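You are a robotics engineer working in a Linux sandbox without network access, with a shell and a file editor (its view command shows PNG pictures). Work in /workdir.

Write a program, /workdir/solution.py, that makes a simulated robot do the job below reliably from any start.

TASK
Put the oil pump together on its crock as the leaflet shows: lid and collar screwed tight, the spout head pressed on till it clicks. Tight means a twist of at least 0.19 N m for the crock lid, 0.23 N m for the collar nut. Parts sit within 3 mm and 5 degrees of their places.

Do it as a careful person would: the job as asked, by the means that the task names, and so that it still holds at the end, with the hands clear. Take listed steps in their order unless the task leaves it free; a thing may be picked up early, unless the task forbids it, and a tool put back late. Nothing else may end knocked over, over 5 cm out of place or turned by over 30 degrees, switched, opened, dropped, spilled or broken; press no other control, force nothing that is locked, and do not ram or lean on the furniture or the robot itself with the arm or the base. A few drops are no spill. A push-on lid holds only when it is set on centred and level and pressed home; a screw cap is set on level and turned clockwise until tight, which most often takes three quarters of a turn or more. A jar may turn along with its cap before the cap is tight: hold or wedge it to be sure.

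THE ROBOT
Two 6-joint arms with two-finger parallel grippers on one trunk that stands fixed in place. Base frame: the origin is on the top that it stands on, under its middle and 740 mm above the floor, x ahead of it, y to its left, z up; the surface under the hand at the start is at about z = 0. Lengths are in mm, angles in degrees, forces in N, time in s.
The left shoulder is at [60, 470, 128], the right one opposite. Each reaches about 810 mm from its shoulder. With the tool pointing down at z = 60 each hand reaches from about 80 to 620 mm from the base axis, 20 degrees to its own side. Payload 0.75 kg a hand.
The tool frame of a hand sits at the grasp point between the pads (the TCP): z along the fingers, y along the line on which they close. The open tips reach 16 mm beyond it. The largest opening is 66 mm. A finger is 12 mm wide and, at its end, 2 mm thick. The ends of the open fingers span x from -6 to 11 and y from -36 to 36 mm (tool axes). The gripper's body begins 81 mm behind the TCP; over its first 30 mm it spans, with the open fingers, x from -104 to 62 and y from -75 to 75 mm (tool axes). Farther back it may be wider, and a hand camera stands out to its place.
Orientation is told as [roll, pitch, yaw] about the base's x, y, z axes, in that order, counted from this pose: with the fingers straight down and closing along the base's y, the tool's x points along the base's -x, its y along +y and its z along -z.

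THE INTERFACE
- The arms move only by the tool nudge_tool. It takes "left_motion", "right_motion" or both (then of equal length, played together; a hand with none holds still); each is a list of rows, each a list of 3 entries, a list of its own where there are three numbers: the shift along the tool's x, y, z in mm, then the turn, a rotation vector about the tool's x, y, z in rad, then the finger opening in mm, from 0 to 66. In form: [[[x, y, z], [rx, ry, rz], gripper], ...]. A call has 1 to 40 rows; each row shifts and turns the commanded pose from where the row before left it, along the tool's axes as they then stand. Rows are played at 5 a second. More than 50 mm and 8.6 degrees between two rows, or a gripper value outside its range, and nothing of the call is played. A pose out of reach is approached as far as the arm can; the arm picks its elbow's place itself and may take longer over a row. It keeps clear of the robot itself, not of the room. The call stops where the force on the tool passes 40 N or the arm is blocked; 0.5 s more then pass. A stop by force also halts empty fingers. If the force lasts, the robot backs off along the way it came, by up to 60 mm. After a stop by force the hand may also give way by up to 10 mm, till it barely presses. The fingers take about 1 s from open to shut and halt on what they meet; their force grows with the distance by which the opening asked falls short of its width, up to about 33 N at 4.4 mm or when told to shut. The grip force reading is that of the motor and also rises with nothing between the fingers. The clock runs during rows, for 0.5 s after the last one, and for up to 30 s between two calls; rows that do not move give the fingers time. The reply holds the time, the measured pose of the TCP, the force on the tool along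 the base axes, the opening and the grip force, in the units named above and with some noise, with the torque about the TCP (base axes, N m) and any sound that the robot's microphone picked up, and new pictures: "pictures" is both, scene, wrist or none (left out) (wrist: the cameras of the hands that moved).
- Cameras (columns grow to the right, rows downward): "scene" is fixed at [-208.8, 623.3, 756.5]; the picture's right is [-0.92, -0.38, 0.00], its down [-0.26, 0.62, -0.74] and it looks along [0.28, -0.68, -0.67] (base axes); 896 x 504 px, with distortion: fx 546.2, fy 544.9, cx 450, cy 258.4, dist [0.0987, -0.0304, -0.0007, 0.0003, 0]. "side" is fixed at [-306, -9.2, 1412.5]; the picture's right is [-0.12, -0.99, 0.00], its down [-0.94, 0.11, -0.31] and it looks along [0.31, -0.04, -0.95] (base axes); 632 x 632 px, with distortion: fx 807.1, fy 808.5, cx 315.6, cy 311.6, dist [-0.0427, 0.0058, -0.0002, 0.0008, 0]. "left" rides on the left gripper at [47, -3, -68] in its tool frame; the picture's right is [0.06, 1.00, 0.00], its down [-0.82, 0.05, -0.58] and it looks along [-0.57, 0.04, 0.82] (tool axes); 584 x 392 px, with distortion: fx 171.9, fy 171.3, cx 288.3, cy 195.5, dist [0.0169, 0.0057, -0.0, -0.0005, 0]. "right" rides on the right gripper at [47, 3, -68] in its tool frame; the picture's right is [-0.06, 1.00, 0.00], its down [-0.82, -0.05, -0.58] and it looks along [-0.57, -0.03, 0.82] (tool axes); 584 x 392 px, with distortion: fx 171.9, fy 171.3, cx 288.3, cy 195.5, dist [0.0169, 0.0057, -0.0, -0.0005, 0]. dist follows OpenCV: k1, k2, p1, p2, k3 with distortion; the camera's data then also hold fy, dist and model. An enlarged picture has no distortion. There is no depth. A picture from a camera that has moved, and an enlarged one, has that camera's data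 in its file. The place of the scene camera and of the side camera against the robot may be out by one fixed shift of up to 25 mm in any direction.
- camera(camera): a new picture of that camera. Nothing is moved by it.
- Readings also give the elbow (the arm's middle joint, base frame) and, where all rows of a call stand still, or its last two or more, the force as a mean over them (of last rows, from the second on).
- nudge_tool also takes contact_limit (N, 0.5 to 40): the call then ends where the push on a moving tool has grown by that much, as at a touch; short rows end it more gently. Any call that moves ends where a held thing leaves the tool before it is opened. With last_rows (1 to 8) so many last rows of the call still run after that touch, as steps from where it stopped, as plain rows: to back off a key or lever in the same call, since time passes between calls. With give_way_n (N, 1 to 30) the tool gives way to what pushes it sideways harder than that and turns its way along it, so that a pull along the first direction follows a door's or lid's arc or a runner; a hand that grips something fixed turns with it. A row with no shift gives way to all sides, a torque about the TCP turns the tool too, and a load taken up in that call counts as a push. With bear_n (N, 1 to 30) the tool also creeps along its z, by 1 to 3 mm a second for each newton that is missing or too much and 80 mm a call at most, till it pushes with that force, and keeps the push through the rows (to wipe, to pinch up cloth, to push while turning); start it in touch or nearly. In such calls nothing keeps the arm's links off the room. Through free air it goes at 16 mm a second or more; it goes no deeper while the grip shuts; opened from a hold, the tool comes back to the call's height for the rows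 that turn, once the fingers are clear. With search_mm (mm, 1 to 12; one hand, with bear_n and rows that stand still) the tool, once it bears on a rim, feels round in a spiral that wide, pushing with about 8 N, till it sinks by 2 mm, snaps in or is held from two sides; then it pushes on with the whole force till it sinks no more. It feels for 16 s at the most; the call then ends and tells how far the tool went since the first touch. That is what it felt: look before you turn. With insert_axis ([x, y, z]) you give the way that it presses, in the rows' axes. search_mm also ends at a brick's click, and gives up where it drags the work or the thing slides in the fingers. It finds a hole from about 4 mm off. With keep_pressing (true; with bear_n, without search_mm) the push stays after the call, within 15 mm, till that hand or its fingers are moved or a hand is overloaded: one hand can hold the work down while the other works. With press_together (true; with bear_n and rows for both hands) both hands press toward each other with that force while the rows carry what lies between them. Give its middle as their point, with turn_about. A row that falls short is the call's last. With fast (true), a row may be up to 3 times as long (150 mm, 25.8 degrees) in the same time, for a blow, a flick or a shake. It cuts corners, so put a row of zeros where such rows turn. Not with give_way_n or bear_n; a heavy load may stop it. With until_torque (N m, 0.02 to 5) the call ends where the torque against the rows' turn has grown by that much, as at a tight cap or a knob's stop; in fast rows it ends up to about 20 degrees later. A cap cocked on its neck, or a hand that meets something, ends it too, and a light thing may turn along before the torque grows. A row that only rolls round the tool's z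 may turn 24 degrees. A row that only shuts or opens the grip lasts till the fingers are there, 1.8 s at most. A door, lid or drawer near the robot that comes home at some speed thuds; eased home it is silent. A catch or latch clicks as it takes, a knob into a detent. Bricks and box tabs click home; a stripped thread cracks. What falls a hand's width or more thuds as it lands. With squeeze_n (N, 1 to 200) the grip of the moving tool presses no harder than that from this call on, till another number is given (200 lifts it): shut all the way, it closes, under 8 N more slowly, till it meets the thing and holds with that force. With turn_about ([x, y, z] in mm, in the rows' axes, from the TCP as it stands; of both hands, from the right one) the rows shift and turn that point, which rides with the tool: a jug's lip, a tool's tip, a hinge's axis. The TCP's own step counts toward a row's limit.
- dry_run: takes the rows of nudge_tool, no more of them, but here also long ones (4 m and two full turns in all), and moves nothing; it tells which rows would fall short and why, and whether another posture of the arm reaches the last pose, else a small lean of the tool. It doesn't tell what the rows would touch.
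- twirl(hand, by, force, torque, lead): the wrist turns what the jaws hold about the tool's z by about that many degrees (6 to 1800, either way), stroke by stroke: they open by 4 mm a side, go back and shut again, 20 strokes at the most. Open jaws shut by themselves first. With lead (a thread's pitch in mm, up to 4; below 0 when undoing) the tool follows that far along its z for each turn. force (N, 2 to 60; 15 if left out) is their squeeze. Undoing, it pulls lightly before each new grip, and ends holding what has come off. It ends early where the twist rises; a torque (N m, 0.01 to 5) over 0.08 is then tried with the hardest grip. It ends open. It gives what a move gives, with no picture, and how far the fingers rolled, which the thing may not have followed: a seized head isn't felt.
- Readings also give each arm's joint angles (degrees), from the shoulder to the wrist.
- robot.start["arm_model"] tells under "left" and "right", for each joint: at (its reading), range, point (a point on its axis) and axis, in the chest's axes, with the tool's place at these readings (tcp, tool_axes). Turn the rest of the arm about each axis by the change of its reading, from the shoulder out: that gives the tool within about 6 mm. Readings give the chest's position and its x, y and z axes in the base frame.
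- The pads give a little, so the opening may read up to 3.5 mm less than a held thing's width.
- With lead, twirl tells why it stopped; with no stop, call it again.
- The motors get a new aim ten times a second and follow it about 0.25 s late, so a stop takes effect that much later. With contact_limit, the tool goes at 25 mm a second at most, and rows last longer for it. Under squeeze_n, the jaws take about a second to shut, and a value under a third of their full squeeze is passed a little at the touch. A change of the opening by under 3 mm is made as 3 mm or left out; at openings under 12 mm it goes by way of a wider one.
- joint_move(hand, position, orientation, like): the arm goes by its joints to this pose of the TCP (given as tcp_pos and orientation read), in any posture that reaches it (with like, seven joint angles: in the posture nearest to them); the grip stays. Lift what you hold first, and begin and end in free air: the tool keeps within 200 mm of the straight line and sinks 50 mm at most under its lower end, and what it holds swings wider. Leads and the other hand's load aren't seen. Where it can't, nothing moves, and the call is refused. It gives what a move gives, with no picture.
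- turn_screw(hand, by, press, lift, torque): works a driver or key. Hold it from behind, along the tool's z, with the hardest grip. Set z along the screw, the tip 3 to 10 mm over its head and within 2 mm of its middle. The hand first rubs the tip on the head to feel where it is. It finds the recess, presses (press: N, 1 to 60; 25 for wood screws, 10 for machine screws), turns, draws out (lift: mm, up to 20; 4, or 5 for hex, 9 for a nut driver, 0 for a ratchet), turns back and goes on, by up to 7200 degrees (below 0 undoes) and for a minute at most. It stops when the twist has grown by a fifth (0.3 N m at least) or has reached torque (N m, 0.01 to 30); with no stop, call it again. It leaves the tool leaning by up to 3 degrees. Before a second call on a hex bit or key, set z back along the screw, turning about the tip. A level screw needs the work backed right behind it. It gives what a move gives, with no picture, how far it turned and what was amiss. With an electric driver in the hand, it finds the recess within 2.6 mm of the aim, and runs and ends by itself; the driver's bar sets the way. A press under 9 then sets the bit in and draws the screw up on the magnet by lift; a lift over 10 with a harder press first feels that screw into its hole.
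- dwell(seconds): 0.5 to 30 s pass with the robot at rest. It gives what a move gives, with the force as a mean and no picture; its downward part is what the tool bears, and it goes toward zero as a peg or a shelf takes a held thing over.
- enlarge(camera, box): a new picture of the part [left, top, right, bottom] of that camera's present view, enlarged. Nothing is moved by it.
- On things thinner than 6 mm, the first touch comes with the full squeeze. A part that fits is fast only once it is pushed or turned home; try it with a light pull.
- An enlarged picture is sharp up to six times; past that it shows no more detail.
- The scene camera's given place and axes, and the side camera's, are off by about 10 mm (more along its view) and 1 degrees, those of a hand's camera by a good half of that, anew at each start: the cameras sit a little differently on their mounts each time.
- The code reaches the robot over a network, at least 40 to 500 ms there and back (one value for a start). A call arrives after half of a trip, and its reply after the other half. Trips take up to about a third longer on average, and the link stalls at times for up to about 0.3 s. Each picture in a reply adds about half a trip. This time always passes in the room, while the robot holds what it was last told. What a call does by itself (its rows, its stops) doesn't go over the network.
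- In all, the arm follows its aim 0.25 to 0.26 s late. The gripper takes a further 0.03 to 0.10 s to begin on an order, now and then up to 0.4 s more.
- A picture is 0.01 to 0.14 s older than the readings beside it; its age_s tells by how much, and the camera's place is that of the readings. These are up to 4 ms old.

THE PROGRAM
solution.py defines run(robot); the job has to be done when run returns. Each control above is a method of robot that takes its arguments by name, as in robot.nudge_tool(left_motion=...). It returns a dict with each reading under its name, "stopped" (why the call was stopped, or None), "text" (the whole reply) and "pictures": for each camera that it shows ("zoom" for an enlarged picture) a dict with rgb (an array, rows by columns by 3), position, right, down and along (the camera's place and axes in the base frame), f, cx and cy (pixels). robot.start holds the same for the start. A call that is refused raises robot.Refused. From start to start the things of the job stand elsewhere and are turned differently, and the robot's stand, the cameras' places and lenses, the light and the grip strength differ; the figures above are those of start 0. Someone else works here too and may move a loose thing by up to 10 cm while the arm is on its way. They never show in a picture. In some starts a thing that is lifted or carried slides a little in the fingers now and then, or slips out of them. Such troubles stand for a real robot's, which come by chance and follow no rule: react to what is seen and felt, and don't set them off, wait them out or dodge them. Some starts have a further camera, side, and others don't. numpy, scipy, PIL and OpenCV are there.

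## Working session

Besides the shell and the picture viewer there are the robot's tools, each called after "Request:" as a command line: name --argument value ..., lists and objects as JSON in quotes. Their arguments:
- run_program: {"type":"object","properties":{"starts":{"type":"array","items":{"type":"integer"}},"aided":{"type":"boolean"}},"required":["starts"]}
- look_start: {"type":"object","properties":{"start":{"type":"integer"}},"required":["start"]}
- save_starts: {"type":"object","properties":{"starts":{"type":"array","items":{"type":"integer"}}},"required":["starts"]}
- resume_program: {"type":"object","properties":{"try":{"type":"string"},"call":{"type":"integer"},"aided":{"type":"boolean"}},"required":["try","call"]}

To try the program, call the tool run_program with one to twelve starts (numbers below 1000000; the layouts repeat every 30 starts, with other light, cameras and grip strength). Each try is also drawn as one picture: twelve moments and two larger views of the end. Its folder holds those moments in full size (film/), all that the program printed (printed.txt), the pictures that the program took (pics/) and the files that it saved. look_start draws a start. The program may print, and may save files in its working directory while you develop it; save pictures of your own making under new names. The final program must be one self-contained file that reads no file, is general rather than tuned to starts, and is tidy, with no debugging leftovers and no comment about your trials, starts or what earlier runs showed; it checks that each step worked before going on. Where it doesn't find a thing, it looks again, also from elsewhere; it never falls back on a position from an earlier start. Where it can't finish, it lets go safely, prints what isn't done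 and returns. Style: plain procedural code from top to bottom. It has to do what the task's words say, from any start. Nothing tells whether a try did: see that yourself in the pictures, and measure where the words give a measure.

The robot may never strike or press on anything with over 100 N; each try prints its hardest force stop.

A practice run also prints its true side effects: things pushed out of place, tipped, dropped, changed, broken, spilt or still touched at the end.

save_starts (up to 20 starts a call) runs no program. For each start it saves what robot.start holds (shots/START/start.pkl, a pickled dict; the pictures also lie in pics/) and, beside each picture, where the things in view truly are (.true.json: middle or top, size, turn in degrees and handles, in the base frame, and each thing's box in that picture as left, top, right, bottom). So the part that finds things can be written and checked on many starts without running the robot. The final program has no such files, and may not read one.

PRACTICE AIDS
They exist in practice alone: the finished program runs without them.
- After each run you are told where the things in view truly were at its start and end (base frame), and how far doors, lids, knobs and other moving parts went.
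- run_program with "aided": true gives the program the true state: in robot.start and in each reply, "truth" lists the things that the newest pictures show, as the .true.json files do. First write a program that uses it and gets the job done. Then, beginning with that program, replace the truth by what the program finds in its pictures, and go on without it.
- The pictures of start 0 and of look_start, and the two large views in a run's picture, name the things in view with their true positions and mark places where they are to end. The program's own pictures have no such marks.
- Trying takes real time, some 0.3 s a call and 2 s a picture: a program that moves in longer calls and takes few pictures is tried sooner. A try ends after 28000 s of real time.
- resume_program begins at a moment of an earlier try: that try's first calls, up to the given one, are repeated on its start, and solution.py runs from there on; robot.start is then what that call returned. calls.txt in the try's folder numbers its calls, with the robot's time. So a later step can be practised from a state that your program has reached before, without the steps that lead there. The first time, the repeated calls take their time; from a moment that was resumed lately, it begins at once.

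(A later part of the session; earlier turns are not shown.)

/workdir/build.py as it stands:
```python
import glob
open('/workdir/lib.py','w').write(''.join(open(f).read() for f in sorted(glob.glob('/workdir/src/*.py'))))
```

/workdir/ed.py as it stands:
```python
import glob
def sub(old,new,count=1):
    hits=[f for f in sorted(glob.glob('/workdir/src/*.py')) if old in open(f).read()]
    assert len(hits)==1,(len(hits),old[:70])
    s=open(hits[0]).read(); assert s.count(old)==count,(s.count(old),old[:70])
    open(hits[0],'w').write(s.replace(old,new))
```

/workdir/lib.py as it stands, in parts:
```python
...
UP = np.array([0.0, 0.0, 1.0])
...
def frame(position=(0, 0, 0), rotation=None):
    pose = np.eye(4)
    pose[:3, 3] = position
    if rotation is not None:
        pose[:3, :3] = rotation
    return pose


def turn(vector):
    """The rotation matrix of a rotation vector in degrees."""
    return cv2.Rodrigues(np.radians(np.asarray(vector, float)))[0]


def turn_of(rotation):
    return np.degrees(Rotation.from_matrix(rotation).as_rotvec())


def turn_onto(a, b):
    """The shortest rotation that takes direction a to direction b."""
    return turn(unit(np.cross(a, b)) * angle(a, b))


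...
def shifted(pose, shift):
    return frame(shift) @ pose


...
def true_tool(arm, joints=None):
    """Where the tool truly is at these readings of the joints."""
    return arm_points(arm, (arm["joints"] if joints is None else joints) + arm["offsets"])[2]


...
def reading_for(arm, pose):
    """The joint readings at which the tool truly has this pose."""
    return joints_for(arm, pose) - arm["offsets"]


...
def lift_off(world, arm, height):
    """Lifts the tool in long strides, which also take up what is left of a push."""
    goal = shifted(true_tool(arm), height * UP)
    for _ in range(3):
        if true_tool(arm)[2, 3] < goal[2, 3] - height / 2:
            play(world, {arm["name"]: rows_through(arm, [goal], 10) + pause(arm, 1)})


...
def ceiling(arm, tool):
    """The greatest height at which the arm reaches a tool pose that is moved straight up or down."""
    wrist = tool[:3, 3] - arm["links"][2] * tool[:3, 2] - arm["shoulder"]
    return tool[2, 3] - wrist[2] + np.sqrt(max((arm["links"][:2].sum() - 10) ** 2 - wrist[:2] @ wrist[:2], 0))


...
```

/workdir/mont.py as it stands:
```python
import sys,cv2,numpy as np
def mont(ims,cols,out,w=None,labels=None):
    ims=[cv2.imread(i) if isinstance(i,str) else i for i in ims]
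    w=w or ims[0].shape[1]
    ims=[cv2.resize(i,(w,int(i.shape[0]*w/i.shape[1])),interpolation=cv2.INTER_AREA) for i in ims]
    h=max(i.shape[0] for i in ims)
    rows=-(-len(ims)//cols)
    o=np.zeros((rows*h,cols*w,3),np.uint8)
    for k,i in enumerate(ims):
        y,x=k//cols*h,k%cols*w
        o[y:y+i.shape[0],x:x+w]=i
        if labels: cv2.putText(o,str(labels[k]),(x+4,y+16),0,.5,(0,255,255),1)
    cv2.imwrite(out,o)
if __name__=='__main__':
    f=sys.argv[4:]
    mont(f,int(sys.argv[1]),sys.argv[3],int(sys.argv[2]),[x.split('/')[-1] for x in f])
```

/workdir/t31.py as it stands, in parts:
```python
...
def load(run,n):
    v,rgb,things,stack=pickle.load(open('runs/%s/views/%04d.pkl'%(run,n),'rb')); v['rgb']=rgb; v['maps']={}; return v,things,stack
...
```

```bash
cd /workdir; cat src/d_calib.py src/d_find.py; cat dev.py; cat res.py; cat t31.py
```

```text
# ---------------------------------------------------------------- calibration

BOARD_OF = {"left": "blue", "right": "green"}


def views_of(views, hand):
    return [view for view in views if view["arm"]["name"] == hand]


def rough_board(views, name):
    """The place on the table where a board's colour fills its rectangle best."""
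    xs, ys = np.arange(-200, 600, 5.0), np.arange(-650, 650, 5.0)
    colour = table_map(views, name, xs, ys, BOARD_TOP).real
    colour = (colour / (np.percentile(colour, 98) + 0.01) - 0.4).astype(np.float32)
    patch = np.stack(np.broadcast_arrays(np.arange(-165, 166, 5)[None], np.arange(-165, 166, 5)[:, None], 0), -1)
    best = (-np.inf, None)
    for yaw in range(-90, 90, 3):
        inside = (np.abs((patch @ turn([0, 0, yaw]))[..., :2]) < SHAPES[name]["half"]).all(-1)
        _, score, _, (column, row) = cv2.minMaxLoc(cv2.filter2D(colour, -1, np.float32(inside / inside.sum())))
        if score > best[0]:
            best = (score, frame([xs[column], ys[row], 0], turn([0, 0, yaw])))
    return best[1]


def finger_view(views):
    """The fingers against a plain ground: the brighter end of what each pixel showed in these views."""
    rgb = np.sort([view["rgb"] for view in views], axis=0)[int(0.7 * len(views))]
    shape = {"kind": "fingers", "cue": "dark", "width": np.mean([view["width"] for view in views])}
    return dict(views[0], rgb=rgb, maps={}, width=None), shape


def calibrate(world, views):
    """Finds each arm's joint offsets, its camera's seat and the boards from the survey's pictures."""
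    arms = list(world["arms"].values())
    for arm in arms:
        arm["offsets"] = np.zeros(6)
    fingers = [finger_view(views_of(views, arm["name"])) for arm in arms]
    for arm, (view, shape) in zip(arms, fingers):
        def place_camera(values):
            arm["mount_error"] = values
            return [inverse(camera_on_tool(arm))]
        fit_edges([(view, shape, ())], place_camera, [0.4] * 3 + [5] * 3, [12, 8, 5, 3, 2, 1, 0.5])
    for view in views:
        view["maps"] = {}
    boards = {name: rough_board(views_of(views, hand), name) for hand, name in BOARD_OF.items()}

    def place(values):
        for arm, part in zip(arms, values[6:30].reshape(2, 12)):
            arm["offsets"], arm["mount_error"] = part[:6], part[6:]
        for (name, pose), (yaw, x, y) in zip(boards.items(), values[:6].reshape(2, 3)):
            world["things"][name] = pose @ step([0, 0, yaw, x, y, 0])
        for view, slack in zip(views, values[30:].reshape(-1, 6)):
            view["slack"] = slack
        eyes = [inverse(eye_pose(view)) for view in views]
        return [eye @ world["things"][name] for eye in eyes for name in boards] + [inverse(camera_on_tool(arm)) for arm in arms]

    pairs = [(view, SHAPES[name], ()) for view in views for name in boards]
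    pairs += [(view, dict(shape, closeness=0.1), ()) for view, shape in fingers]
    deviations = np.r_[[5, 30, 30] * 2, [0.5, 0.7, 0.7, 2.5, 1.5, 2.5, 0.5, 0.5, 0.5, 5, 5, 5] * 2]
    values = np.r_[np.zeros(6), np.ravel([(np.zeros(6), arm["mount_error"]) for arm in arms])]
    values, _ = fit_edges(pairs, place, deviations, [35, 28, 20, 12, 8, 5, 3, 2], values)
    deviations = np.r_[deviations, [0.1, 0.1, 0.1, 0.2, 0.2, 0.2] * len(views)]
    _, support = fit_edges(pairs, place, deviations, [2, 1.5, 1, 0.7], np.r_[values, np.zeros(6 * len(views))])
    if share_found(support[:-2]) < 0.35:
        raise Mishap("the boards are not seen well enough to calibrate the arms")


def balance_colours(world, views):
    """Finds the colour cast of each hand's camera from the board on its side."""
    for hand, name in BOARD_OF.items():
        spots = carry(world["things"][name], [(x, y, BOARD_TOP) for x in range(-90, 91, 30) for y in range(-60, 61, 30)])
        colour = np.median(mean_over(views_of(views, hand), "log", spots), 0)
        world["arms"][hand]["cast"] = np.float32(colour - colour.mean() - SHAPES[name]["colour"])
    for view in views:
        view["maps"] = {}


# ---------------------------------------------------------------- finding things

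CELL, STOREY = 2.0, 5.0


def refit(views, parts, about, deviations, reaches, hiders=()):
    """Fits things, given as (name, pose), to these views as one body; gives its move and the share of edges found.

    The deviations are those of a turn and a shift of the frame about."""
    pairs, seen_at = [], []
    for view in views:
        eye = inverse(eye_pose(view))
        for name, pose in parts:
            others = [(SHAPES[other], inverse(pose) @ at) for other, at in [*parts, *hiders] if other != name]
            pairs.append((view, SHAPES[name], others))
            seen_at.append((eye @ about, inverse(about) @ pose))
    values, support = fit_edges(pairs, lambda values: [eye @ step(values) @ pose for eye, pose in seen_at], deviations, reaches)
    return about @ step(values) @ inverse(about), share_found(support)


def mean_over(views, kind, points):
    """The mean of a layer at these points of the room, over the views that show them."""
    total, count = 0, 0
    for view in views:
        local = carry(inverse(eye_pose(view)), points)
        pixels = project(view, local)
        seen = sample(view, "free", pixels) * (local[..., 2] > 20)
        if kind == "grain":
            uu, uv, vv = np.moveaxis(sample(view, kind, pixels, 1.3), -1, 0)
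            du, dv = (np.gradient(pixels[..., k], axis=1) + 1j * np.gradient(pixels[..., k], axis=0) for k in (0, 1))
            size = uu * abs(du) ** 2 + 2 * uv * (du * dv.conj()).real + vv * abs(dv) ** 2
            values = (uu * du * du + 2 * uv * du * dv + vv * dv * dv) / (size + 1e-6) * (uu + vv)
        else:
            values = sample(view, kind, pixels)
        total, count = total + seen.T * values.T, count + seen.T
    return (total / (count + (0.7 if kind == "grain" else 0.01))).T


def table_map(views, kind, xs, ys, height):
    """A map from above at this height. In that of the grain, an edge is a complex number of twice its angle."""
    return mean_over(views, kind, np.stack(np.broadcast_arrays(xs[None], ys[:, None], height), -1)).astype(np.complex64)


def pattern(name, pose):
    """What a thing shows from above, as points with weights: its edges, and its colour against the ground around it."""
    shape = SHAPES[name]
    local, tangents = outline(shape, carry(inverse(pose), pose[:3, 3] + 400 * UP), shape["bounds"][0] / 5)
    points, tangents = carry(pose, local), tangents @ pose[:3, :3].T
    turns = -(tangents[:, 0] - 1j * tangents[:, 1]) ** 2
    if shape["kind"] == "leaflet":
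        outward = np.cross(tangents, np.cross(pose[:3, :3] @ shape["rise"], pose[:3, 1]))
        inner, outer = points - 10 * unit(outward), points + 10 * unit(outward)
    else:
        ways = np.array([heading(degrees) for degrees in range(0, 360, 20)])
        corners = points[(points @ ways.T).argmax(0)] + 7 * ways
        outer = np.vstack([corners + share * (np.roll(corners, 1, 0) - corners) for share in (0, 0.33, 0.67)])
        axis = np.where(np.hypot(local[:, :1], local[:, 1:2]) < shape["bounds"][0] + 1, local * UP, local * [1, 0, 1])
        inner = carry(pose, 0.6 * local + 0.4 * axis)[::3]
    colour = "red" if name == "spout" else "grey"
    return [("grain", points, turns / abs(turns).sum()), (colour, inner, np.full(len(inner), 0.4 / len(inner))),
            (colour, outer, np.full(len(outer), -0.4 / len(outer)))]


def off_others(world, points, name):
    """The distance of points from the robot and from all things but the boards and the named one with what is on it."""
    own = world["stack"] if name in world["stack"] else [name]
    return np.min([off_robot(points)] + [off_thing(points, other, pose) for other, pose in world["things"].items()
                                         if other not in own and SHAPES[other]["kind"] != "board"], 0)


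def candidates(world, views, name, rest, near, reach, maps):
    """The two poses of one way of resting, within reach of a place on the table, that suit the views best."""
    roll, pitch, height, yaws = rest
    poses = [frame((ground + height) * UP, turn([0, 0, yaw]) @ turn([roll, pitch, 0])) @ inverse(middle_of(name))
             for yaw in yaws for ground in ([0] if name in ("leaflet", "crock") else [0, BOARD_TOP])]
    border, size = int((250 if name == "leaflet" else 100) / CELL), int(2 * reach / CELL)
    xs, ys = (near[k] - reach + CELL * np.arange(-border, size + border) for k in (0, 1))
    scores = np.zeros((len(poses), size, size), np.float32)
    for pose, score in zip(poses, scores):
        for kind, points, weights in pattern(name, pose):
            for (x, y, z), weight in zip(np.round(points / [CELL, CELL, STOREY]).astype(int), weights.astype(np.complex64)):
                if (kind, z, border) not in maps:
                    maps[kind, z, border] = table_map(views, kind, xs, ys, z * STOREY)
                score += (weight * maps[kind, z, border][border + y:, border + x:][:size, :size]).real
    places = np.stack(np.broadcast_arrays(xs[None, border:-border], ys[border:-border, None], 0), -1)
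    best = scores.max(0) - (off_others(world, places + height * UP, name) < 5) - remoteness(places, near)
    for _ in range(2):
        column, line = cv2.minMaxLoc(best)[3]
        cv2.circle(best, (column, line), 9, -9, -1)
        yield shifted(poses[scores[:, line, column].argmax()], places[line, column])


def remoteness(points, near):
    """What counts against a find that lies far from where the thing was looked for."""
    return np.maximum(np.linalg.norm((points - near)[..., :2], axis=-1) - 150, 0) / 1000


def ground_under(world, point):
    """The height of what a thing stands on at this place."""
    on_board = min(off_thing(np.r_[point[:2], 0], name, world["things"][name]) for name in BOARD_OF.values()) < 4.5
    return BOARD_TOP if on_board else 0.0


def misplaced(world, name, pose):
    """What counts against a find that floats, or that reaches into the table or a board."""
    points = carry(pose, [radius * heading(degrees) + height * UP
                          for radius, height in SHAPES[name].get("profile", [(0, 0)]) for degrees in range(0, 360, 20)])
    return abs(np.min([points[:, 2]] + [off_thing(points, board, world["things"][board]) for board in BOARD_OF.values()])) / 100


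def fit_coil(world, view, pose):
    """Fits a lying spring by the close-set glints of its turns, as its flanks only mirror the table.

    The picture is laid on a plane a little above its axis, since the side nearer the camera looms larger."""
    near, steps, radius = centre_of("spring", pose), np.arange(-60, 60.1, 0.5), SHAPES["spring"]["bounds"][0]
    height = ground_under(world, near) + radius + 3
    grid = np.stack(np.broadcast_arrays(near[0] + steps[None], near[1] + steps[:, None], height), -1)
    coil = mean_over([view], "log", grid)[..., 2].astype(np.float32)
    for operation, size in ((cv2.MORPH_TOPHAT, 7), (cv2.MORPH_CLOSE, 11), (cv2.MORPH_OPEN, 15)):
        coil = cv2.morphologyEx(coil, operation, cv2.getStructuringElement(cv2.MORPH_ELLIPSE, (size, size)))
    coil = ramp(coil, 0.1, 0.3)
    weights = 1e-9 + coil * (np.linalg.norm(grid - grid.reshape(-1, 3)[blurred(coil, 20).argmax()], axis=-1) < 42)
    centre = np.average(grid.reshape(-1, 3), 0, weights.ravel())
    axis = np.linalg.eigh(np.cov(grid.reshape(-1, 3).T, aweights=weights.ravel()))[1][:, -1]
    yaw = bearing(axis) + 180 * (axis @ pose[:3, 2] < 0)
    beyond = (np.abs(((grid - centre) @ turn([0, 0, yaw]))[..., :2]) - [26, 8]).max(-1)
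    stations = np.linspace(-19, 19, 11)
    grounds = np.array([ground_under(world, centre + station * heading(yaw)) for station in stations])
    level, slope = min(((grounds - slope * stations).max() + abs(slope), slope) for slope in np.linspace(-0.3, 0.3, 13))
    pose = frame(np.r_[centre[:2], level + radius], pointing(heading(yaw) + slope * UP, UP))
    return 0.12 + coil[beyond < 0].mean() - coil[abs(beyond - 5) < 5].mean(), pose @ inverse(middle_of("spring"))


def fit_resting(world, views, name, pose, reaches):
    """Fits a thing that rests somewhere; gives a score and its pose. One that can only be level is held to the ground."""
    if name == "leaflet":
        deviations = [0.01, 0.01, 3, 8, 8, 1]
    elif name == "spring" and is_lying(pose):
        deviations, centre = [0.01, 0.01, 4, 5, 5, 0.1], centre_of(name, pose)
        centre[2] = ground_under(world, centre) + SHAPES[name]["bounds"][0]
        pose = frame(centre, pointing(pose[:3, 2] * [1, 1, 0], UP)) @ inverse(middle_of(name))
    elif name in ("lid", "collar", "spout") or is_lying(pose):
        deviations = [4, 4, 4, 5, 5, 2]
    else:
        deviations = [0.01, 0.01, 0.01, 5, 5, 0.1]
        pose = frame(np.r_[pose[:2, 3], 0 if name == "crock" else ground_under(world, pose[:3, 3])])
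    change, support = refit(views, [(name, pose)], frame(centre_of(name, pose)), deviations, reaches)
    pose = change @ pose
    contrast = sum(mean_over(views, kind, points) @ weights for kind, points, weights in pattern(name, pose)[1:])
    return support + contrast, pose


def search(world, views, name, near, reach, maps):
    """The poses that a thing may have within reach of a place on the table, the likeliest first."""
    rests = RESTS["lid on the crock" if name == "lid" and name in world["stack"] else name]
    found = [fit_resting(world, views, name, pose, [8, 6, 6, 4, 4, 3, 2, 1.5])
             for rest in rests for pose in candidates(world, views, name, rest, near, reach, maps)]
    found.sort(key=lambda entry: remoteness(entry[1][:3, 3], near) + misplaced(world, name, entry[1]) - entry[0])
    return [pose for _, pose in found]
import sys,pickle,time,os,traceback
sys.path.insert(0,'/workdir')
import lib
from lib import *
from mont import mont
np.set_printoptions(suppress=True,linewidth=220,precision=1,legacy='1.25')
NAMES={'crock lid':'lid','collar nut':'collar','spout head':'spout','pump barrel':'barrel','valve ball':'ball','pump spring':'spring','piston rod':'rod','stoneware crock':'crock','blue drying board':'blue','green drying board':'green'}
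LOG=open('trace.txt','w') if '/runs/' in os.getcwd() else sys.stdout
N=[0]; SPY=[False]; Q=[False]; BEST={}
def log(*a): print('[%d]'%N[0],*a,file=LOG,flush=True)
def short(r): return ' | '.join(l for l in r['text'].split('\n') if not l.startswith(('left_','right_','chest','clock','truth','left joints allow','right joints allow')))[:400]
class Spy:
    def __init__(s,robot):
        s.robot=robot; s.start=robot.start; s.Refused=robot.Refused; s.T={}; s.eat(robot.start); s.scene=(robot.start.get('pictures') or {}).get('scene'); s.seen=set()
    def eat(s,r):
        for t in r.get('truth',[]) or []: s.T[NAMES.get(t['name'],t['name'])]=t
    def __getattr__(s,n):
        f=getattr(s.robot,n)
        def g(**k):
            r=f(**k); N[0]+=1; s.eat(r); s.last=r
            if n=='nudge_tool':
                t=short(r)
                if r['stopped'] or any(x in t for x in('heard','short','reach','clear')): log('   !!',r['stopped'],t)
            return r
        return g
def keep(world,name):
    spy=world['robot']; pickle.dump(({k:v for k,v in world.items() if k!='robot'},spy.T,spy.scene,N[0]),open(name+'.pkl','wb')); log('KEPT',name)
def again(robot,path):
    w,T,scene,N[0]=pickle.load(open(path,'rb')); w.setdefault('clicked',False); w['tried']=[t if isinstance(t,tuple) else (t,4) for t in w['tried']]; spy=Spy(robot); spy.T={**T,**spy.T}; spy.scene=scene; w['robot']=spy
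    if 'left_tcp_pos' in robot.start:
        for a in w['arms'].values(): note_readings(a,robot.start)
    return w
def draw(v,items,gamma=.7):
    im=(255*(v['rgb']/255)**gamma).astype(np.uint8)[...,::-1].copy()
    for n,pose in items:
        A=inverse(eye_pose(v))@pose; eye=inverse(A)[:3,3]
        P=outline(SHAPES[n],eye,max(.5,7*np.linalg.norm(eye)/v['focal'][0]))[0]; L=carry(A,P)
        for u in project(v,L[L[:,2]>10]):
            if np.abs(u).max()<5000: cv2.circle(im,tuple(np.round(u*16).astype(int)),12,(255,0,255),-1,cv2.LINE_AA,4)
    return im
def peek(w,at,z=4):
    spy=w['robot']; v=make_view(spy.scene); u=project(v,carry(inverse(v['given']),np.array(at,float))); W,H=896/z,504/z
    x,y=np.clip(u[0]-W/2,0,896-W),np.clip(u[1]-H/2,0,504-H)
    r=spy.enlarge(camera='scene',box=[int(x),int(y),int(x+W),int(y+H)]); os.makedirs('s',exist_ok=True); cv2.imwrite('s/%04d.jpg'%N[0],r['pictures']['zoom']['rgb'][...,::-1])
def tr(w,*names):
    for n in names:
        t=w['robot'].T.get(n)
        if t: log('  truth',n,t['centre'],'yaw',t['yaw'],'tilt',t['tilt'],t['foot_top_z'],{k:v for k,v in t.items() if k not in('name','centre','yaw','tilt','foot_top_z','size','box')})
def hook(name):
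    def deco(f):
        old=getattr(lib,name); new=lambda *a,**k:f(old,*a,**k); setattr(lib,name,new); globals()[name]=new
    return deco
def hooks():
    os.makedirs('s',exist_ok=True); os.makedirs('views',exist_ok=True); PL=open('plays.pkl','wb')
    @hook('look')
    def _(old,w,arm,box):
        v=old(w,arm,box); v['n']=N[0]; v['items']={}
        pickle.dump((dict(v,rgb=None,maps={}),v['rgb'],dict(w['things']),list(w['stack'])),open('views/%04d.pkl'%N[0],'wb')); return v
    @hook('refit')
    def _(old,views,parts,about,dev,reaches,hiders=()):
        c,s=old(views,parts,about,dev,reaches,hiders)
        if len(views)==1:
            v=views[0]; key=(v['n'],parts[-1][0],len(parts))
            if s<BEST.get(key,0):
                if not Q[0]: log('  (fit)',key[1],step_of(inverse(about)@c@about),'%.2f'%s)
                return c,s
            BEST[key]=s; v['items'].update({n:c@p for n,p in parts}); im=draw(v,v['items'].items()); cv2.putText(im,str(v['n']),(4,16),0,.5,(0,0,255),1); cv2.imwrite('s/%04d.jpg'%v['n'],im)
            log('  fit','+'.join(n for n,p in parts),step_of(inverse(about)@c@about),'%.2f'%s,'at',(c@parts[-1][1])[:3,3])
        return c,s
    @hook('fit_resting')
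    def _(old,w,views,name,pose,reaches):
        s,p=old(w,views,name,pose,reaches)
        if len(views)<=3: log('  score',name,len(views),'%.2f'%s,p[:3,3],'tilt %.0f'%angle(p[:3,2],UP),'sunk %.1f'%(100*misplaced(w,name,p)))
        return s,p
    @hook('fit_coil')
    def _(old,w,v,near):
        s,p=old(w,v,near); log('  coil %.2f'%s,centre_of('spring',p),'tilt %.0f yaw %.0f'%(angle(p[:3,2],UP),bearing(p[:3,2])))
        if s>.6: cv2.imwrite('s/%04dc.jpg'%v['n'],draw(v,[('spring',p)]))
        return s,p
    @hook('plan_grasp')
    def _(old,w,arm,name,d):
        t=time.process_time(); o=old(w,arm,name,d)
        if 'tool' not in o: log('plan',name,arm['name'],'NONE'); return o
        log('plan',name,arm['name'],'price %.1f'%o['price'],o['route'],'depth %.0f'%carry(o['held'],o['height']*UP)[2],'lean %.0f'%angle(o['held'][:3,2],-UP),'tilt %.0f'%angle(o['tool'][:3,2],-UP),o['height'],o['opening'],reading_for(arm,o['tool']),'%.1fs'%(time.process_time()-t)); return o
    J=[]
    @hook('jog')
    def _(old,w,arm,change):
        r=old(w,arm,change); J.append((true_tool(arm),arm['force'].copy())); return r
    @hook('settle')
    def _(old,w,arm,goal,held,across,along):
        J.clear(); m=miss(arm,goal,held)
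        try: old(w,arm,goal,held,across,along)
        finally: log('  settle',len(J),m[3:],'->',miss(arm,goal,held))
    @hook('glide')
    def _(old,w,arm,begin,end,held,stride):
        J.clear(); ok=old(w,arm,begin,end,held,stride); way=end[:3,3]-begin[:3,3]; n=max(1,int(np.ceil(np.linalg.norm(way)/stride))); lag=[];lat=[]
        for k,(T,F) in enumerate(J[:n]):
            d=begin[:3,3]+way*(k+1)/n-(T@held)[:3,3]; lag.append(d@unit(way)); lat.append(np.linalg.norm(d-lag[-1]*unit(way)))
        log('  glide',ok,'%.0f->%.0f now %.1f'%(begin[2,3],end[2,3],(true_tool(arm)@held)[2,3]),'lag',np.array(lag),'lat %.1f'%max(lat),'Fz',[int(F[2]) for T,F in J]); return ok
    @hook('set_grip')
    def _(old,w,arm,opening,*a):
        old(w,arm,opening,*a); log('  grip',opening,'->',arm['width'],w['robot'].last[arm['name']+'_grasp_force'])
    @hook('screw')
    def _(old,w,arm,deg,**k):
        j=arm['joints'][5]; t,s=old(w,arm,deg,**k); log('  screw %.1f did %.1f twist %.2f'%(deg,j-arm['joints'][5],t),true_tool(arm)[:3,3],'F',arm['force'],'Tq',np.round(w['robot'].last[arm['name']+'_torque'],2).tolist())
        if SPY[0] and 'truth' in w['robot'].last:
            w['robot'].eat(w['robot'].robot.camera(camera=arm['name'])); N[0]+=1; T=w['robot'].T; log('     yaws',*['%s %s'%(n,T[n]['yaw']) for n in('crock','lid','collar') if n in T],T['crock']['centre'][:2])
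        return t,s
    @hook('mount')
    def _(old,w,name):
        keep(w,'w_%s_%d'%(name,N[0])); log('=====',name)
        try: old(w,name)
        except Exception as e: log('  EXC',repr(e)); raise
        finally: tr(w,name,'crock')
    @hook('is_on_stack')
    def _(old,w,arm,name):
        Q[0]=name=='spout'; r=old(w,arm,name); Q[0]=False; log('  on_stack',name,r,off_seat(w,name)); tr(w,name); return r
    @hook('sign_in_barrel')
    def _(old,w,arm,name):
        r=old(w,arm,name); log('  bore %s %.2f'%(name,r)); return r
    @hook('lift_off')
    def _(old,w,arm,h):
        z=true_tool(arm)[2,3]; old(w,arm,h); log('  lift_off',h,'from %.1f by %.1f'%(z,true_tool(arm)[2,3]-z))
    @hook('share_found')
    def _(old,s):
        r=old(s)
        if len(s)>30: log('  calibration support %.2f'%r)
        return r
    @hook('play')
    def _(old,w,rows,**k):
        b={h:(w['arms'][h]['joints'].copy(),w['arms'][h]['read'].copy(),w['arms'][h]['lag'].copy()) for h in rows}
        r=old(w,rows,**k)
        pickle.dump((N[0],rows,k,b,{h:(w['arms'][h]['joints'].copy(),w['arms'][h]['read'].copy(),w['arms'][h]['force'].copy()) for h in rows},r['stopped']),PL); PL.flush()
        if 'bear_n' in k and not any(any(x[1]) for x in list(rows.values())[0]):
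            a=w['arms'][list(rows)[0]]; log('  bear',k['bear_n'],true_tool(a)[:3,3],a['force'],w['clicked'])
        return r
    @hook('new_world')
    def _(old,robot):
        w=old(robot); w['robot']=Spy(robot); return w
import sys
# usage: python res.py STEPS run/w_file ...   (STEPS: how many steps to go on for)
open('/workdir/solution.py','w').write('''import sys; sys.path.insert(0,'/workdir')
import dev, lib
from dev import *
FILES=%r
def run(robot):
    def gap(f):
        w=pickle.load(open('/workdir/runs/'+f+'.pkl','rb'))[0]
        return sum(np.linalg.norm(a['read'][:3,3]+a['bias']-robot.start[h+'_tcp_pos']) for h,a in w['arms'].items())
    f=min(FILES,key=gap); print(f,'%%.1f'%%gap(f)); hooks(); w=again(robot,'/workdir/runs/'+f+'.pkl')
    names=list(lib.STEPS); names=names[names.index(f.split('_')[-2]):][:%d]
    try:
        for n in names:
            if not lib.persist(w,lib.mount,n): print('FAILED',n); break
        lib.persist(w,lib.retire)
    except Exception: log(traceback.format_exc()); print(traceback.format_exc()[-900:])
'''%(sys.argv[2:],int(sys.argv[1])))
from dev import *
def load(run,n):
    v,rgb,things,stack=pickle.load(open('runs/%s/views/%04d.pkl'%(run,n),'rb')); v['rgb']=rgb; v['maps']={}; return v,things,stack
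if __name__=='__main__':
    prof=[(21.9,0),(24.6,0),(25.2,0.8),(25.2,22.5),(8.2,22.5),(6.6,20.7),(6.6,19.5),(8.2,18),(20.6,18),(20.6,1.5)]
    SHAPES['collar']=lathe(prof,(1,6,8))
    ims=[]
    for n,c,tl in [(419,(41,94,15),10),(422,(41,94,15),10),(440,(41,94,15),10),(453,(41,94,15),10),(507,(28,92,12),0),(511,(28,92,12),0)]:
        v,things,_=load('037_start92',n); best=None
        for az in range(0,360,60):
            pose=frame(c,turn(tl*heading(az))@turn([180,0,0]))@inverse(middle_of('collar'))
            ch,s=refit([v],[('collar',pose)],frame(c),[4,4,4,5,5,2],[8,6,4,3,2,1,0.7])
            if best is None or s>best[0]: best=(s,ch@pose)
        print(n,'%.2f'%best[0],centre_of('collar',best[1]),angle(best[1][:3,2],UP),v['rgb'].shape)
        ims.append(draw(v,[('collar',best[1])],1))
    mont(ims,3,'v/a.png',584)
```

```bash
cd /workdir; cat pl.py; grep -h "joint . at its end" runs/03[5-8]_*/trace.txt | cut -c1-260 | head -30; python - <<'E'
from dev import *
import glob
w=pickle.load(open(sorted(glob.glob('runs/038_start128/w_*.pkl'))[0],'rb'))[0]
print(w['arms']['left']['limits'],w['arms']['left']['links'],w['arms']['left']['crook'])
E
```

```text
from dev import *
run,a,b=sys.argv[1],int(sys.argv[2]),int(sys.argv[3]); f=open(f'runs/{run}/plays.pkl','rb')
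while True:
    try: n,rows,k,before,after,st=pickle.load(f)
    except EOFError: break
    if a<=n<=b:
        for h in rows: print(n,h,len(rows[h]),k,'row0',np.array(rows[h][0][0]),np.degrees(rows[h][0][1]),'| J',after[h][0],'P',after[h][1][:3,3],'F',after[h][2],st)
[622]    !! None left hand out of reach, approached as far as the arm can: row 11 (row 11: joint 5 at its end (1 is at the shoulder); short by 11.0 mm and 1.0 degrees)
[602]    !! None left hand out of reach, approached as far as the arm can: row 11 (row 11: joint 5 at its end (1 is at the shoulder); short by 10.0 mm and 1.0 degrees)
[574]    !! None right hand out of reach, approached as far as the arm can: row 5 (row 5: joint 5 at its end (1 is at the shoulder); short by 5.0 mm and 0.0 degrees)
[285]    !! None right hand out of reach, approached as far as the arm can: row 10 (row 10: joint 6 at its end (1 is at the shoulder); short by 1.0 mm and 6.0 degrees)
[292]    !! None right hand out of reach, approached as far as the arm can: row 18 (row 18: joint 6 at its end (1 is at the shoulder); short by 2.0 mm and 5.0 degrees)
[299]    !! None right hand out of reach, approached as far as the arm can: row 27 (row 27: joint 6 at its end (1 is at the shoulder); short by 2.0 mm and 5.0 degrees)
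[306]    !! None right hand out of reach, approached as far as the arm can: row 36 (row 36: joint 6 at its end (1 is at the shoulder); short by 2.0 mm and 6.0 degrees)
[260]    !! None right hand out of reach, approached as far as the arm can: row 6 (row 6: joint 5 at its end (1 is at the shoulder); short by 12.0 mm and 0.0 degrees)
[1133]    !! None right hand out of reach, approached as far as the arm can: row 7 (row 7: joint 5 at its end (1 is at the shoulder); short by 9.0 mm and 0.0 degrees)
[1135]    !! None right hand out of reach, approached as far as the arm can: row 1 (row 1: joint 5 at its end (1 is at the shoulder); short by 13.0 mm and 0.0 degrees)
[1137]    !! None right hand out of reach, approached as far as the arm can: row 1 (row 1: joint 5 at its end (1 is at the shoulder); short by 9.0 mm and 0.0 degrees)
[1138]    !! None right hand out of reach, approached as far as the arm can: row 1 (row 1: joint 5 at its end (1 is at the shoulder); short by 7.0 mm and 0.0 degrees)
[1139]    !! None right hand out of reach, approached as far as the arm can: row 1 (row 1: joint 5 at its end (1 is at the shoulder); short by 9.0 mm and 0.0 degrees)
[1140]    !! None right hand out of reach, approached as far as the arm can: row 1 (row 1: joint 5 at its end (1 is at the shoulder); short by 10.0 mm and 0.0 degrees)
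[1142]    !! None right hand out of reach, approached as far as the arm can: row 1 (row 1: joint 5 at its end (1 is at the shoulder); short by 8.0 mm and 0.0 degrees)
[1143]    !! None right hand out of reach, approached as far as the arm can: row 1 (row 1: joint 5 at its end (1 is at the shoulder); short by 7.0 mm and 0.0 degrees)
[1144]    !! None right hand out of reach, approached as far as the arm can: row 1 (row 1: joint 5 at its end (1 is at the shoulder); short by 9.0 mm and 0.0 degrees)
[1145]    !! None right hand out of reach, approached as far as the arm can: row 1 (row 1: joint 5 at its end (1 is at the shoulder); short by 7.0 mm and 0.0 degrees)
[1147]    !! None right hand out of reach, approached as far as the arm can: row 1 (row 1: joint 5 at its end (1 is at the shoulder); short by 8.0 mm and 0.0 degrees)
[1148]    !! None right hand out of reach, approached as far as the arm can: row 1 (row 1: joint 5 at its end (1 is at the shoulder); short by 7.0 mm and 0.0 degrees)
[1149]    !! None right hand out of reach, approached as far as the arm can: row 1 (row 1: joint 5 at its end (1 is at the shoulder); short by 9.0 mm and 0.0 degrees)
[1150]    !! None right hand out of reach, approached as far as the arm can: row 1 (row 1: joint 5 at its end (1 is at the shoulder); short by 3.0 mm and 0.0 degrees)
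[1152]    !! None right hand out of reach, approached as far as the arm can: row 1 (row 1: joint 5 at its end (1 is at the shoulder); short by 8.0 mm and 0.0 degrees)
[1153]    !! None right hand out of reach, approached as far as the arm can: row 1 (row 1: joint 5 at its end (1 is at the shoulder); short by 7.0 mm and 0.0 degrees)
[1154]    !! None right hand out of reach, approached as far as the arm can: row 1 (row 1: joint 5 at its end (1 is at the shoulder); short by 8.0 mm and 0.0 degrees)
[188]    !! None left hand out of reach, approached as far as the arm can: row 1 (row 1: joint 5 at its end (1 is at the shoulder); short by 4.0 mm and 0.0 degrees)
[190]    !! None left hand out of reach, approached as far as the arm can: row 1 (row 1: joint 5 at its end (1 is at the shoulder); short by 8.0 mm and 0.0 degrees)
[191]    !! None left hand out of reach, approached as far as the arm can: row 1 (row 1: joint 5 at its end (1 is at the shoulder); short by 8.0 mm and 0.0 degrees)
[192]    !! None left hand out of reach, approached as far as the arm can: row 1 (row 1: joint 5 at its end (1 is at the shoulder); short by 7.0 mm and 0.0 degrees)
[[-175.  175.]
 [-104.   70.]
 [   2.  178.]
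 [-175.  175.]
 [-105.  126.]
 [-175.  175.]] [305.9 300.  199.7] 11.232948997544357
```

```bash
cd /workdir; grep -c "at its end" runs/03[5-8]_*/trace.txt | grep -v ":0"; python pl.py 038_start128 1126 1140 | cut -c1-250; python pl.py 038_start136 183 191 | cut -c1-250;  python pl.py 037_start90 598 606 | cut -c1-250
```

```text
runs/035_start34/trace.txt:1
runs/037_start90/trace.txt:1
runs/038_start120/trace.txt:1
runs/038_start121/trace.txt:4
runs/038_start123/trace.txt:1
runs/038_start128/trace.txt:17
runs/038_start136/trace.txt:4
1126 right 2 {} row0 [-1.2 -0.6 -7.4] [ 0.1 -0.2  0.1] | J [ 98.8 -25.9 134.3  -3.8  71.   -1.3] P [  40.3 -260.9  129.8] F [-0.4  3.4 -4.1] None
1127 right 2 {} row0 [-1.5 -0.7 -8.8] [ 0.1 -0.2  0.2] | J [ 98.8 -26.2 133.   -3.8  72.6  -0.9] P [  40.3 -260.3  137.4] F [ 0.8  0.7 -8.1] None
1128 right 2 {} row0 [-1.1 -0.6 -7.2] [ 0.1 -0.2 -0.4] | J [ 98.9 -26.6 131.8  -4.   73.8  -1.3] P [  40.3 -258.5  144.6] F [-0.4  0.3 -7. ] None
1129 right 2 {} row0 [ 0.6 -0.5 -5.9] [-0.3  0.1  0.8] | J [ 98.6 -27.1 130.9  -3.5  75.3  -1.3] P [  40.1 -259.4  151.3] F [-0.3  1.1 -8.3] None
1130 right 13 {} row0 [ -0.4  -1.1 -15.2] [0.  0.  0.2] | J [ 98.4  14.9 106.7 -17.1 117.2 -11.8] P [  79.1 -241.2  148.5] F [-0.2  1.7  4.6] None
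1131 right 3 {'squeeze_n': 200} row0 [0. 0. 0.] [0. 0. 0.] | J [ 98.4  15.1 106.7 -17.1 117.2 -11.8] P [  79.  -241.2  147.8] F [-0.6 -0.2  3. ] None
1133 right 8 {} row0 [ 7.5 -0.5 -4.2] [0.  0.  0.1] | J [ 98.4  11.9 103.  -18.5 125.3 -14.5] P [  78.7 -242.4  191.4] F [ 0.2  0.3 -7. ] None
1135 right 12 {} row0 [12.3 -0.7 -6.6] [-0.1  0.   0.1] | J [ 98.3  11.9 102.9 -18.4 125.4 -14.4] P [  78.7 -242.4  191.8] F [-0.8  0.3 -6.9] None
1136 right 3 {'squeeze_n': 200} row0 [0. 0. 0.] [0. 0. 0.] | J [ 98.3  11.9 102.8 -18.4 125.5 -14.4] P [  78.6 -242.1  192.2] F [-0.4  0.7 -7.1] None
1137 right 5 {} row0 [ 7.7 -0.5 -4.1] [-0.   0.   0.1] | J [ 98.3  11.4 102.9 -18.5 125.4 -14.6] P [  79.  -242.8  193.6] F [-1.   3.2 -4.5] None
1138 right 5 {} row0 [ 7.3 -0.4 -4.2] [-0.   0.1  0.1] | J [ 98.3  11.2 102.9 -18.5 125.4 -14.6] P [  79.  -242.9  194.6] F [-1.4  5.7 -3.5] None
1139 right 5 {} row0 [ 7.1 -0.4 -4.1] [-0.   0.2  0.1] | J [ 98.2  11.2 102.9 -18.6 125.4 -14.7] P [  79.5 -242.9  194.8] F [-0.8  4.5 -4.8] None
1140 right 12 {} row0 [ 9.3 -0.6 -5.1] [-0.1  0.   0.1] | J [ 98.3  11.  102.8 -18.6 125.4 -14.7] P [  79.5 -242.9  195.6] F [-1.2  7.5 -4.2] None
183 left 19 {} row0 [ -0.9   0.2 -22.2] [ 0.  -0.  -0.1] | J [ 43.9  13.8 103.9  11.2 115.   12.3] P [207.  280.2 147.9] F [ 1.6 -2.4  4.9] None
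184 left 3 {'squeeze_n': 200} row0 [0. 0. 0.] [0. 0. 0.] | J [ 43.9  13.8 103.9  11.2 115.1  12.3] P [207.  280.2 147.8] F [-1.6  1.8 -0.4] None
186 left 7 {} row0 [ 8.  -0.1 -5.9] [ 0.1  0.  -0. ] | J [ 43.9  10.8  98.6  12.2 124.8  14.3] P [206.9 280.9 198.5] F [ 0.2  0.7 -7.4] None
188 left 11 {} row0 [ 6.8 -0.  -4.7] [ 0. -0. -0.] | J [ 43.9  10.5  98.3  12.4 125.3  14.6] P [206.4 281.  202.1] F [ 0.6  0.1 -7.5] None
189 left 3 {'squeeze_n': 200} row0 [0. 0. 0.] [0. 0. 0.] | J [ 43.9  10.4  98.3  12.4 125.3  14.6] P [206.5 280.9 202.4] F [ 1.   0.7 -6.8] None
190 left 5 {} row0 [ 7.2 -0.1 -5. ] [ 0.  0. -0.] | J [ 43.9  10.3  98.2  12.4 125.5  14.6] P [206.1 281.  203.4] F [ 1.  -0.7 -6.9] None
191 left 5 {} row0 [ 6.9 -0.  -5. ] [ 0.  0. -0.] | J [ 43.9   9.9  98.2  12.5 125.5  14.9] P [205.7 281.3 205.3] F [ 0.5 -0.9 -6.3] None
598 left 3 {'squeeze_n': 200} row0 [0. 0. 0.] [0. 0. 0.] | J [ 76.1  36.6  38.1  -3.1 106.8  75.1] P [192.7 -23.4 212.7] F [ 1. -1.  4.] None
599 left 5 {} row0 [ 0.   0.5 -8.6] [ 0.   0.1 -0.2] | J [ 76.1  44.4  17.2  -2.9 120.4  75.3] P [191.3 -22.  243.7] F [-2.8 12.8 -5.1] None
600 left 13 {} row0 [-0.4  0.2  0. ] [ 1.2 -0.6  0.2] | J [ 76.   35.5  31.8  -3.  113.7   1. ] P [189.5  -8.6 253.6] F [  4.9 -21.4   6.6] None
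602 left 20 {} row0 [-0. -0.  0.] [ 0. -0.  0.] | J [ 54.1  -8.4  62.5  -2.1 125.6   3.6] P [216.9 263.9 409.9] F [ 0.5 -0.5 -4.8] None
603 left 8 {} row0 [-0. -0.  0.] [ 0. -0.  0.] | J [ 44.7 -26.1 106.6  -2.9  98.8  -0.8] P [223.3 322.9 273.5] F [ 6.  -6.   5.7] None
```

```bash
cd /workdir; cp -r src src_bak7; python - <<'E'
from ed import sub
sub('''def lift_off(world, arm, height):
    """Lifts the tool in long strides, which also take up what is left of a push."""
    goal = shifted(true_tool(arm), height * UP)
    for _ in range(3):
        if true_tool(arm)[2, 3] < goal[2, 3] - height / 2:
''','''def lift_off(world, arm, height):
    """Lifts the tool in long strides, which also take up what is left of a push."""
    goal = lifted(arm, true_tool(arm), true_tool(arm)[2, 3] + height)
    for _ in range(3):
        if true_tool(arm)[2, 3] < goal[2, 3] - height / 2:
''')
sub('''def tallest(world):''','''def lifted(arm, tool, height):
    """A tool pose moved straight up to a height, or as far as the arm's length and its wrist allow."""
    poses = (shifted(tool, gain * UP) for gain in np.arange(min(height, ceiling(arm, tool)) - tool[2, 3], 0, -4))
    return next((pose for pose in poses if reading_for(arm, pose)[4] < arm["limits"][4, 1] - 3), tool)


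def tallest(world):''')
sub('''        pose = frame(tool[:3, 3], turn(share * turn_of(turn_onto(tool[:3, 2], -UP))) @ tool[:3, :3])
        pose = shifted(pose, max(min(height, ceiling(arm, pose)) - pose[2, 3], 0) * UP)
''','''        pose = lifted(arm, frame(tool[:3, 3], turn(share * turn_of(turn_onto(tool[:3, 2], -UP))) @ tool[:3, :3]), height)
''')
E
python build.py; for s in 120 121 122 123 125 127 128 130 131 133 136 138; do echo "== $s"; sed -n '/-- rod/,/-- spring/p' runs/038_start$s/printed.txt | cut -c1-200; done
```

```text
== 120
-- rod dropped [135.0, -254.0, 17.0] tilt 94 call 280
rod held: est [ 139.6 -258.1   67.8] tilt 100 true [136.0, -255.0, 71.0] 94 call 315
Mishap: there is no room to set the rod down.
rod held: est [ 135.4 -256.    71.5] tilt 95 true [130.0, -253.0, 71.0] 94 call 377
Mishap: there is no room to set the rod down.
rod held: est [ 113.6 -245.8   64.8] tilt 109 true [125.0, -252.0, 72.0] 94 call 432
Mishap: there is no room to set the rod down.
rod held: est [ 143.5 -259.1   65.4] tilt 101 true [142.0, -258.0, 70.0] 94 call 495
Mishap: there is no room to set the rod down.
Mishap: the rod is no longer where it was.
Mishap: the rod is no longer where it was.
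FAILED rod
-- spring dropped [227.0, -125.0, 12.0] tilt 90 call 575
== 121
-- rod dropped [219.0, -402.0, 9.0] tilt 94 call 243
rod held: est [ 218.2 -409.9   66.9] tilt 100 true [219.0, -403.0, 62.0] 94 call 278
Mishap: there is no room to set the rod down.
Mishap: the right hand did not get where it was sent (None).
Mishap: the right hand did not get where it was sent (None).
Mishap: the right hand did not get where it was sent (None).
rod held: est [ 214.2 -401.4   65.2] tilt 94 true [216.0, -396.0, 64.0] 94 call 361
Mishap: there is no room to set the rod down.
rod held: est [ 218.3 -401.9   63.4] tilt 94 true [220.0, -397.0, 62.0] 94 call 411
Mishap: there is no room to set the rod down.
FAILED rod
-- spring dropped [171.0, -191.0, 20.0] tilt 90 call 461
== 122
-- rod dropped [117.0, -265.0, 17.0] tilt 94 call 275
Mishap: there is no room to grasp the rod.
Mishap: there is no room to grasp the rod.
Mishap: there is no room to grasp the rod.
Mishap: the rod is no longer where it was.
Mishap: the rod is no longer where it was.
Mishap: the rod is no longer where it was.
FAILED rod
-- spring dropped [180.0, -236.0, 20.0] tilt 90 call 354
== 123
-- rod dropped [207.0, -205.0, 17.0] tilt 94 call 261
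Mishap: the rod has moved.
Mishap: something is in the way of the fingers at the rod.
rod held: est [ 199.2 -214.3   72.6] tilt 99 true [198.0, -212.0, 71.0] 94 call 329
Mishap: there is no room to set the rod down.
Mishap: something is in the way of the fingers at the rod.
rod held: est [ 208.9 -222.1   71.7] tilt 106 true [202.0, -210.0, 70.0] 94 call 400
Mishap: there is no room to set the rod down.
rod held: est [ 213.9 -220.7   72. ] tilt 107 true [207.0, -208.0, 71.0] 94 call 457
Mishap: there is no room to set the rod down.
FAILED rod
-- spring dropped [694.0, -297.0, 12.0] tilt 90 call 511
== 125
-- rod dropped [112.0, -296.0, 17.0] tilt 94 call 698
rod held: est [ 116.3 -294.8   71.7] tilt 95 true [112.0, -295.0, 72.0] 95 call 776
Mishap: there is no room to set the rod down.
rod held: est [ 116.  -292.2   70.5] tilt 94 true [111.0, -293.0, 70.0] 94 call 878
Mishap: there is no room to set the rod down.
rod held: est [ 119.8 -284.7   70.8] tilt 94 true [115.0, -286.0, 71.0] 94 call 981
Mishap: there is no room to set the rod down.
rod held: est [ 116.1 -286.    70.8] tilt 94 true [111.0, -287.0, 70.0] 94 call 1033
Mishap: there is no room to set the rod down.
rod held: est [ 117.  -284.2   71.2] tilt 94 true [112.0, -285.0, 70.0] 94 call 1085
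Mishap: there is no room to set the rod down.
Mishap: something is in the way of the fingers at the rod.
FAILED rod
-- spring dropped [198.0, -195.0, 29.0] tilt 90 call 1156
== 127
-- rod dropped [145.0, -283.0, 17.0] tilt 94 call 557
Mishap: there is no room to grasp the rod.
Mishap: there is no room to grasp the rod.
Mishap: there is no room to grasp the rod.
Mishap: there is no room to grasp the rod.
Mishap: there is no room to grasp the rod.
Mishap: there is no room to grasp the rod.
FAILED rod
-- spring dropped [134.0, -189.0, 20.0] tilt 90 call 607
== 128
-- rod dropped [141.0, -286.0, 17.0] tilt 95 call 384
rod held: est [ 135.7 -281.    70.8] tilt 95 true [141.0, -287.0, 70.0] 94 call 418
Mishap: there is no room to set the rod down.
rod held: est [ 135.6 -279.4   72.9] tilt 94 true [140.0, -285.0, 71.0] 94 call 472
Mishap: there is no room to set the rod down.
rod held: est [ 136.5 -277.4   72.5] tilt 94 true [141.0, -283.0, 71.0] 94 call 526
Mishap: there is no room to set the rod down.
rod held: est [ 133.3 -278.3   69.9] tilt 97 true [139.0, -285.0, 71.0] 94 call 581
Mishap: there is no room to set the rod down.
rod held: est [ 133.4 -277.    67.8] tilt 96 true [139.0, -283.0, 68.0] 94 call 633
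Mishap: there is no room to set the rod down.
rod held: est [ 133.2 -277.6   71.7] tilt 97 true [140.0, -284.0, 69.0] 89 call 686
Mishap: there is no room to set the rod down.
FAILED rod
-- spring dropped [170.0, -87.0, 12.0] tilt 90 call 737
== 130
-- rod dropped [203.0, -219.0, 17.0] tilt 94 call 607
Mishap: something is in the way of the fingers at the rod.
rod held: est [ 205.1 -220.4   72.1] tilt 95 true [202.0, -220.0, 71.0] 94 call 659
Mishap: there is no room to set the rod down.
Mishap: something is in the way of the fingers at the rod.
rod held: est [ 207.4 -222.5   73.6] tilt 99 true [202.0, -219.0, 71.0] 94 call 725
Mishap: there is no room to set the rod down.
Mishap: the rod is no longer where it was.
rod held: est [ 217.6 -215.5   72.1] tilt 96 true [214.0, -215.0, 71.0] 94 call 794
Mishap: there is no room to set the rod down.
FAILED rod
-- spring dropped [146.0, -199.0, 20.0] tilt 90 call 848
== 131
-- rod dropped [99.0, -263.0, 17.0] tilt 94 call 357
rod held: est [ 106.1 -263.8   73.6] tilt 94 true [100.0, -263.0, 72.0] 94 call 392
Mishap: there is no room to set the rod down.
rod held: est [ 106.3 -260.4   64.6] tilt 90 true [100.0, -260.0, 63.0] 90 call 443
Mishap: the rod slipped out of the fingers.
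Mishap: there is no room to grasp the rod.
Mishap: something is in the way of the fingers at the rod.
Mishap: there is no room to grasp the rod.
Mishap: something is in the way of the fingers at the rod.
FAILED rod
-- spring dropped [130.0, -212.0, 20.0] tilt 90 call 706
== 133
-- rod dropped [121.0, -254.0, 17.0] tilt 94 call 565
rod held: est [ 128.8 -253.9   67.4] tilt 114 true [121.0, -253.0, 70.0] 94 call 598
Mishap: there is no room to set the rod down.
rod held: est [ 124.8 -257.6   66.4] tilt 112 true [118.0, -257.0, 71.0] 94 call 654
Mishap: there is no room to set the rod down.
rod held: est [ 127.7 -257.8   65.8] tilt 111 true [120.0, -256.0, 72.0] 94 call 708
Mishap: there is no room to set the rod down.
rod held: est [ 128.6 -261.    64.8] tilt 113 true [121.0, -259.0, 71.0] 94 call 764
Mishap: there is no room to set the rod down.
rod held: est [ 127.3 -262.    70.3] tilt 97 true [121.0, -262.0, 71.0] 94 call 826
Mishap: there is no room to set the rod down.
rod held: est [ 127.4 -266.5   63.8] tilt 111 true [120.0, -264.0, 70.0] 94 call 879
Mishap: there is no room to set the rod down.
FAILED rod
-- spring dropped [227.0, -240.0, 26.0] tilt 75 call 930
== 136
-- rod dropped [189.0, -257.0, 17.0] tilt 94 call 270
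Mishap: the fingers did not close on the rod.
Mishap: the rod is no longer where it was.
rod held: est [ 188.  -259.    73.1] tilt 95 true [190.0, -256.0, 73.0] 94 call 334
Mishap: there is no room to set the rod down.
Mishap: the fingers did not close on the rod.
rod held: est [ 188.3 -260.9   71.6] tilt 95 true [191.0, -258.0, 71.0] 94 call 422
Mishap: there is no room to set the rod down.
rod held: est [ 187.4 -256.1   71.1] tilt 95 true [190.0, -253.0, 70.0] 94 call 479
Mishap: there is no room to set the rod down.
FAILED rod
-- spring dropped [202.0, -252.0, 28.0] tilt 70 call 529
== 138
-- rod dropped [191.0, -315.0, 14.0] tilt 90 call 309
rod held: est [ 190.7 -314.7   74.4] tilt 104 true [191.0, -315.0, 68.0] 90 call 344
Mishap: there is no room to set the rod down.
rod held: est [ 190.9 -314.7   68.2] tilt 94 true [191.0, -315.0, 68.0] 90 call 399
Mishap: there is no room to set the rod down.
Mishap: there is no room to grasp the rod.
Mishap: something is in the way of the fingers at the rod.
rod held: est [ 188.5 -315.1   66.8] tilt 94 true [189.0, -315.0, 67.0] 90 call 474
Mishap: there is no room to set the rod down.
rod held: est [ 189.6 -314.2   67.7] tilt 94 true [190.0, -314.0, 67.0] 90 call 529
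Mishap: there is no room to set the rod down.
FAILED rod
-- spring dropped [182.0, -239.0, 20.0] tilt 90 call 583
```

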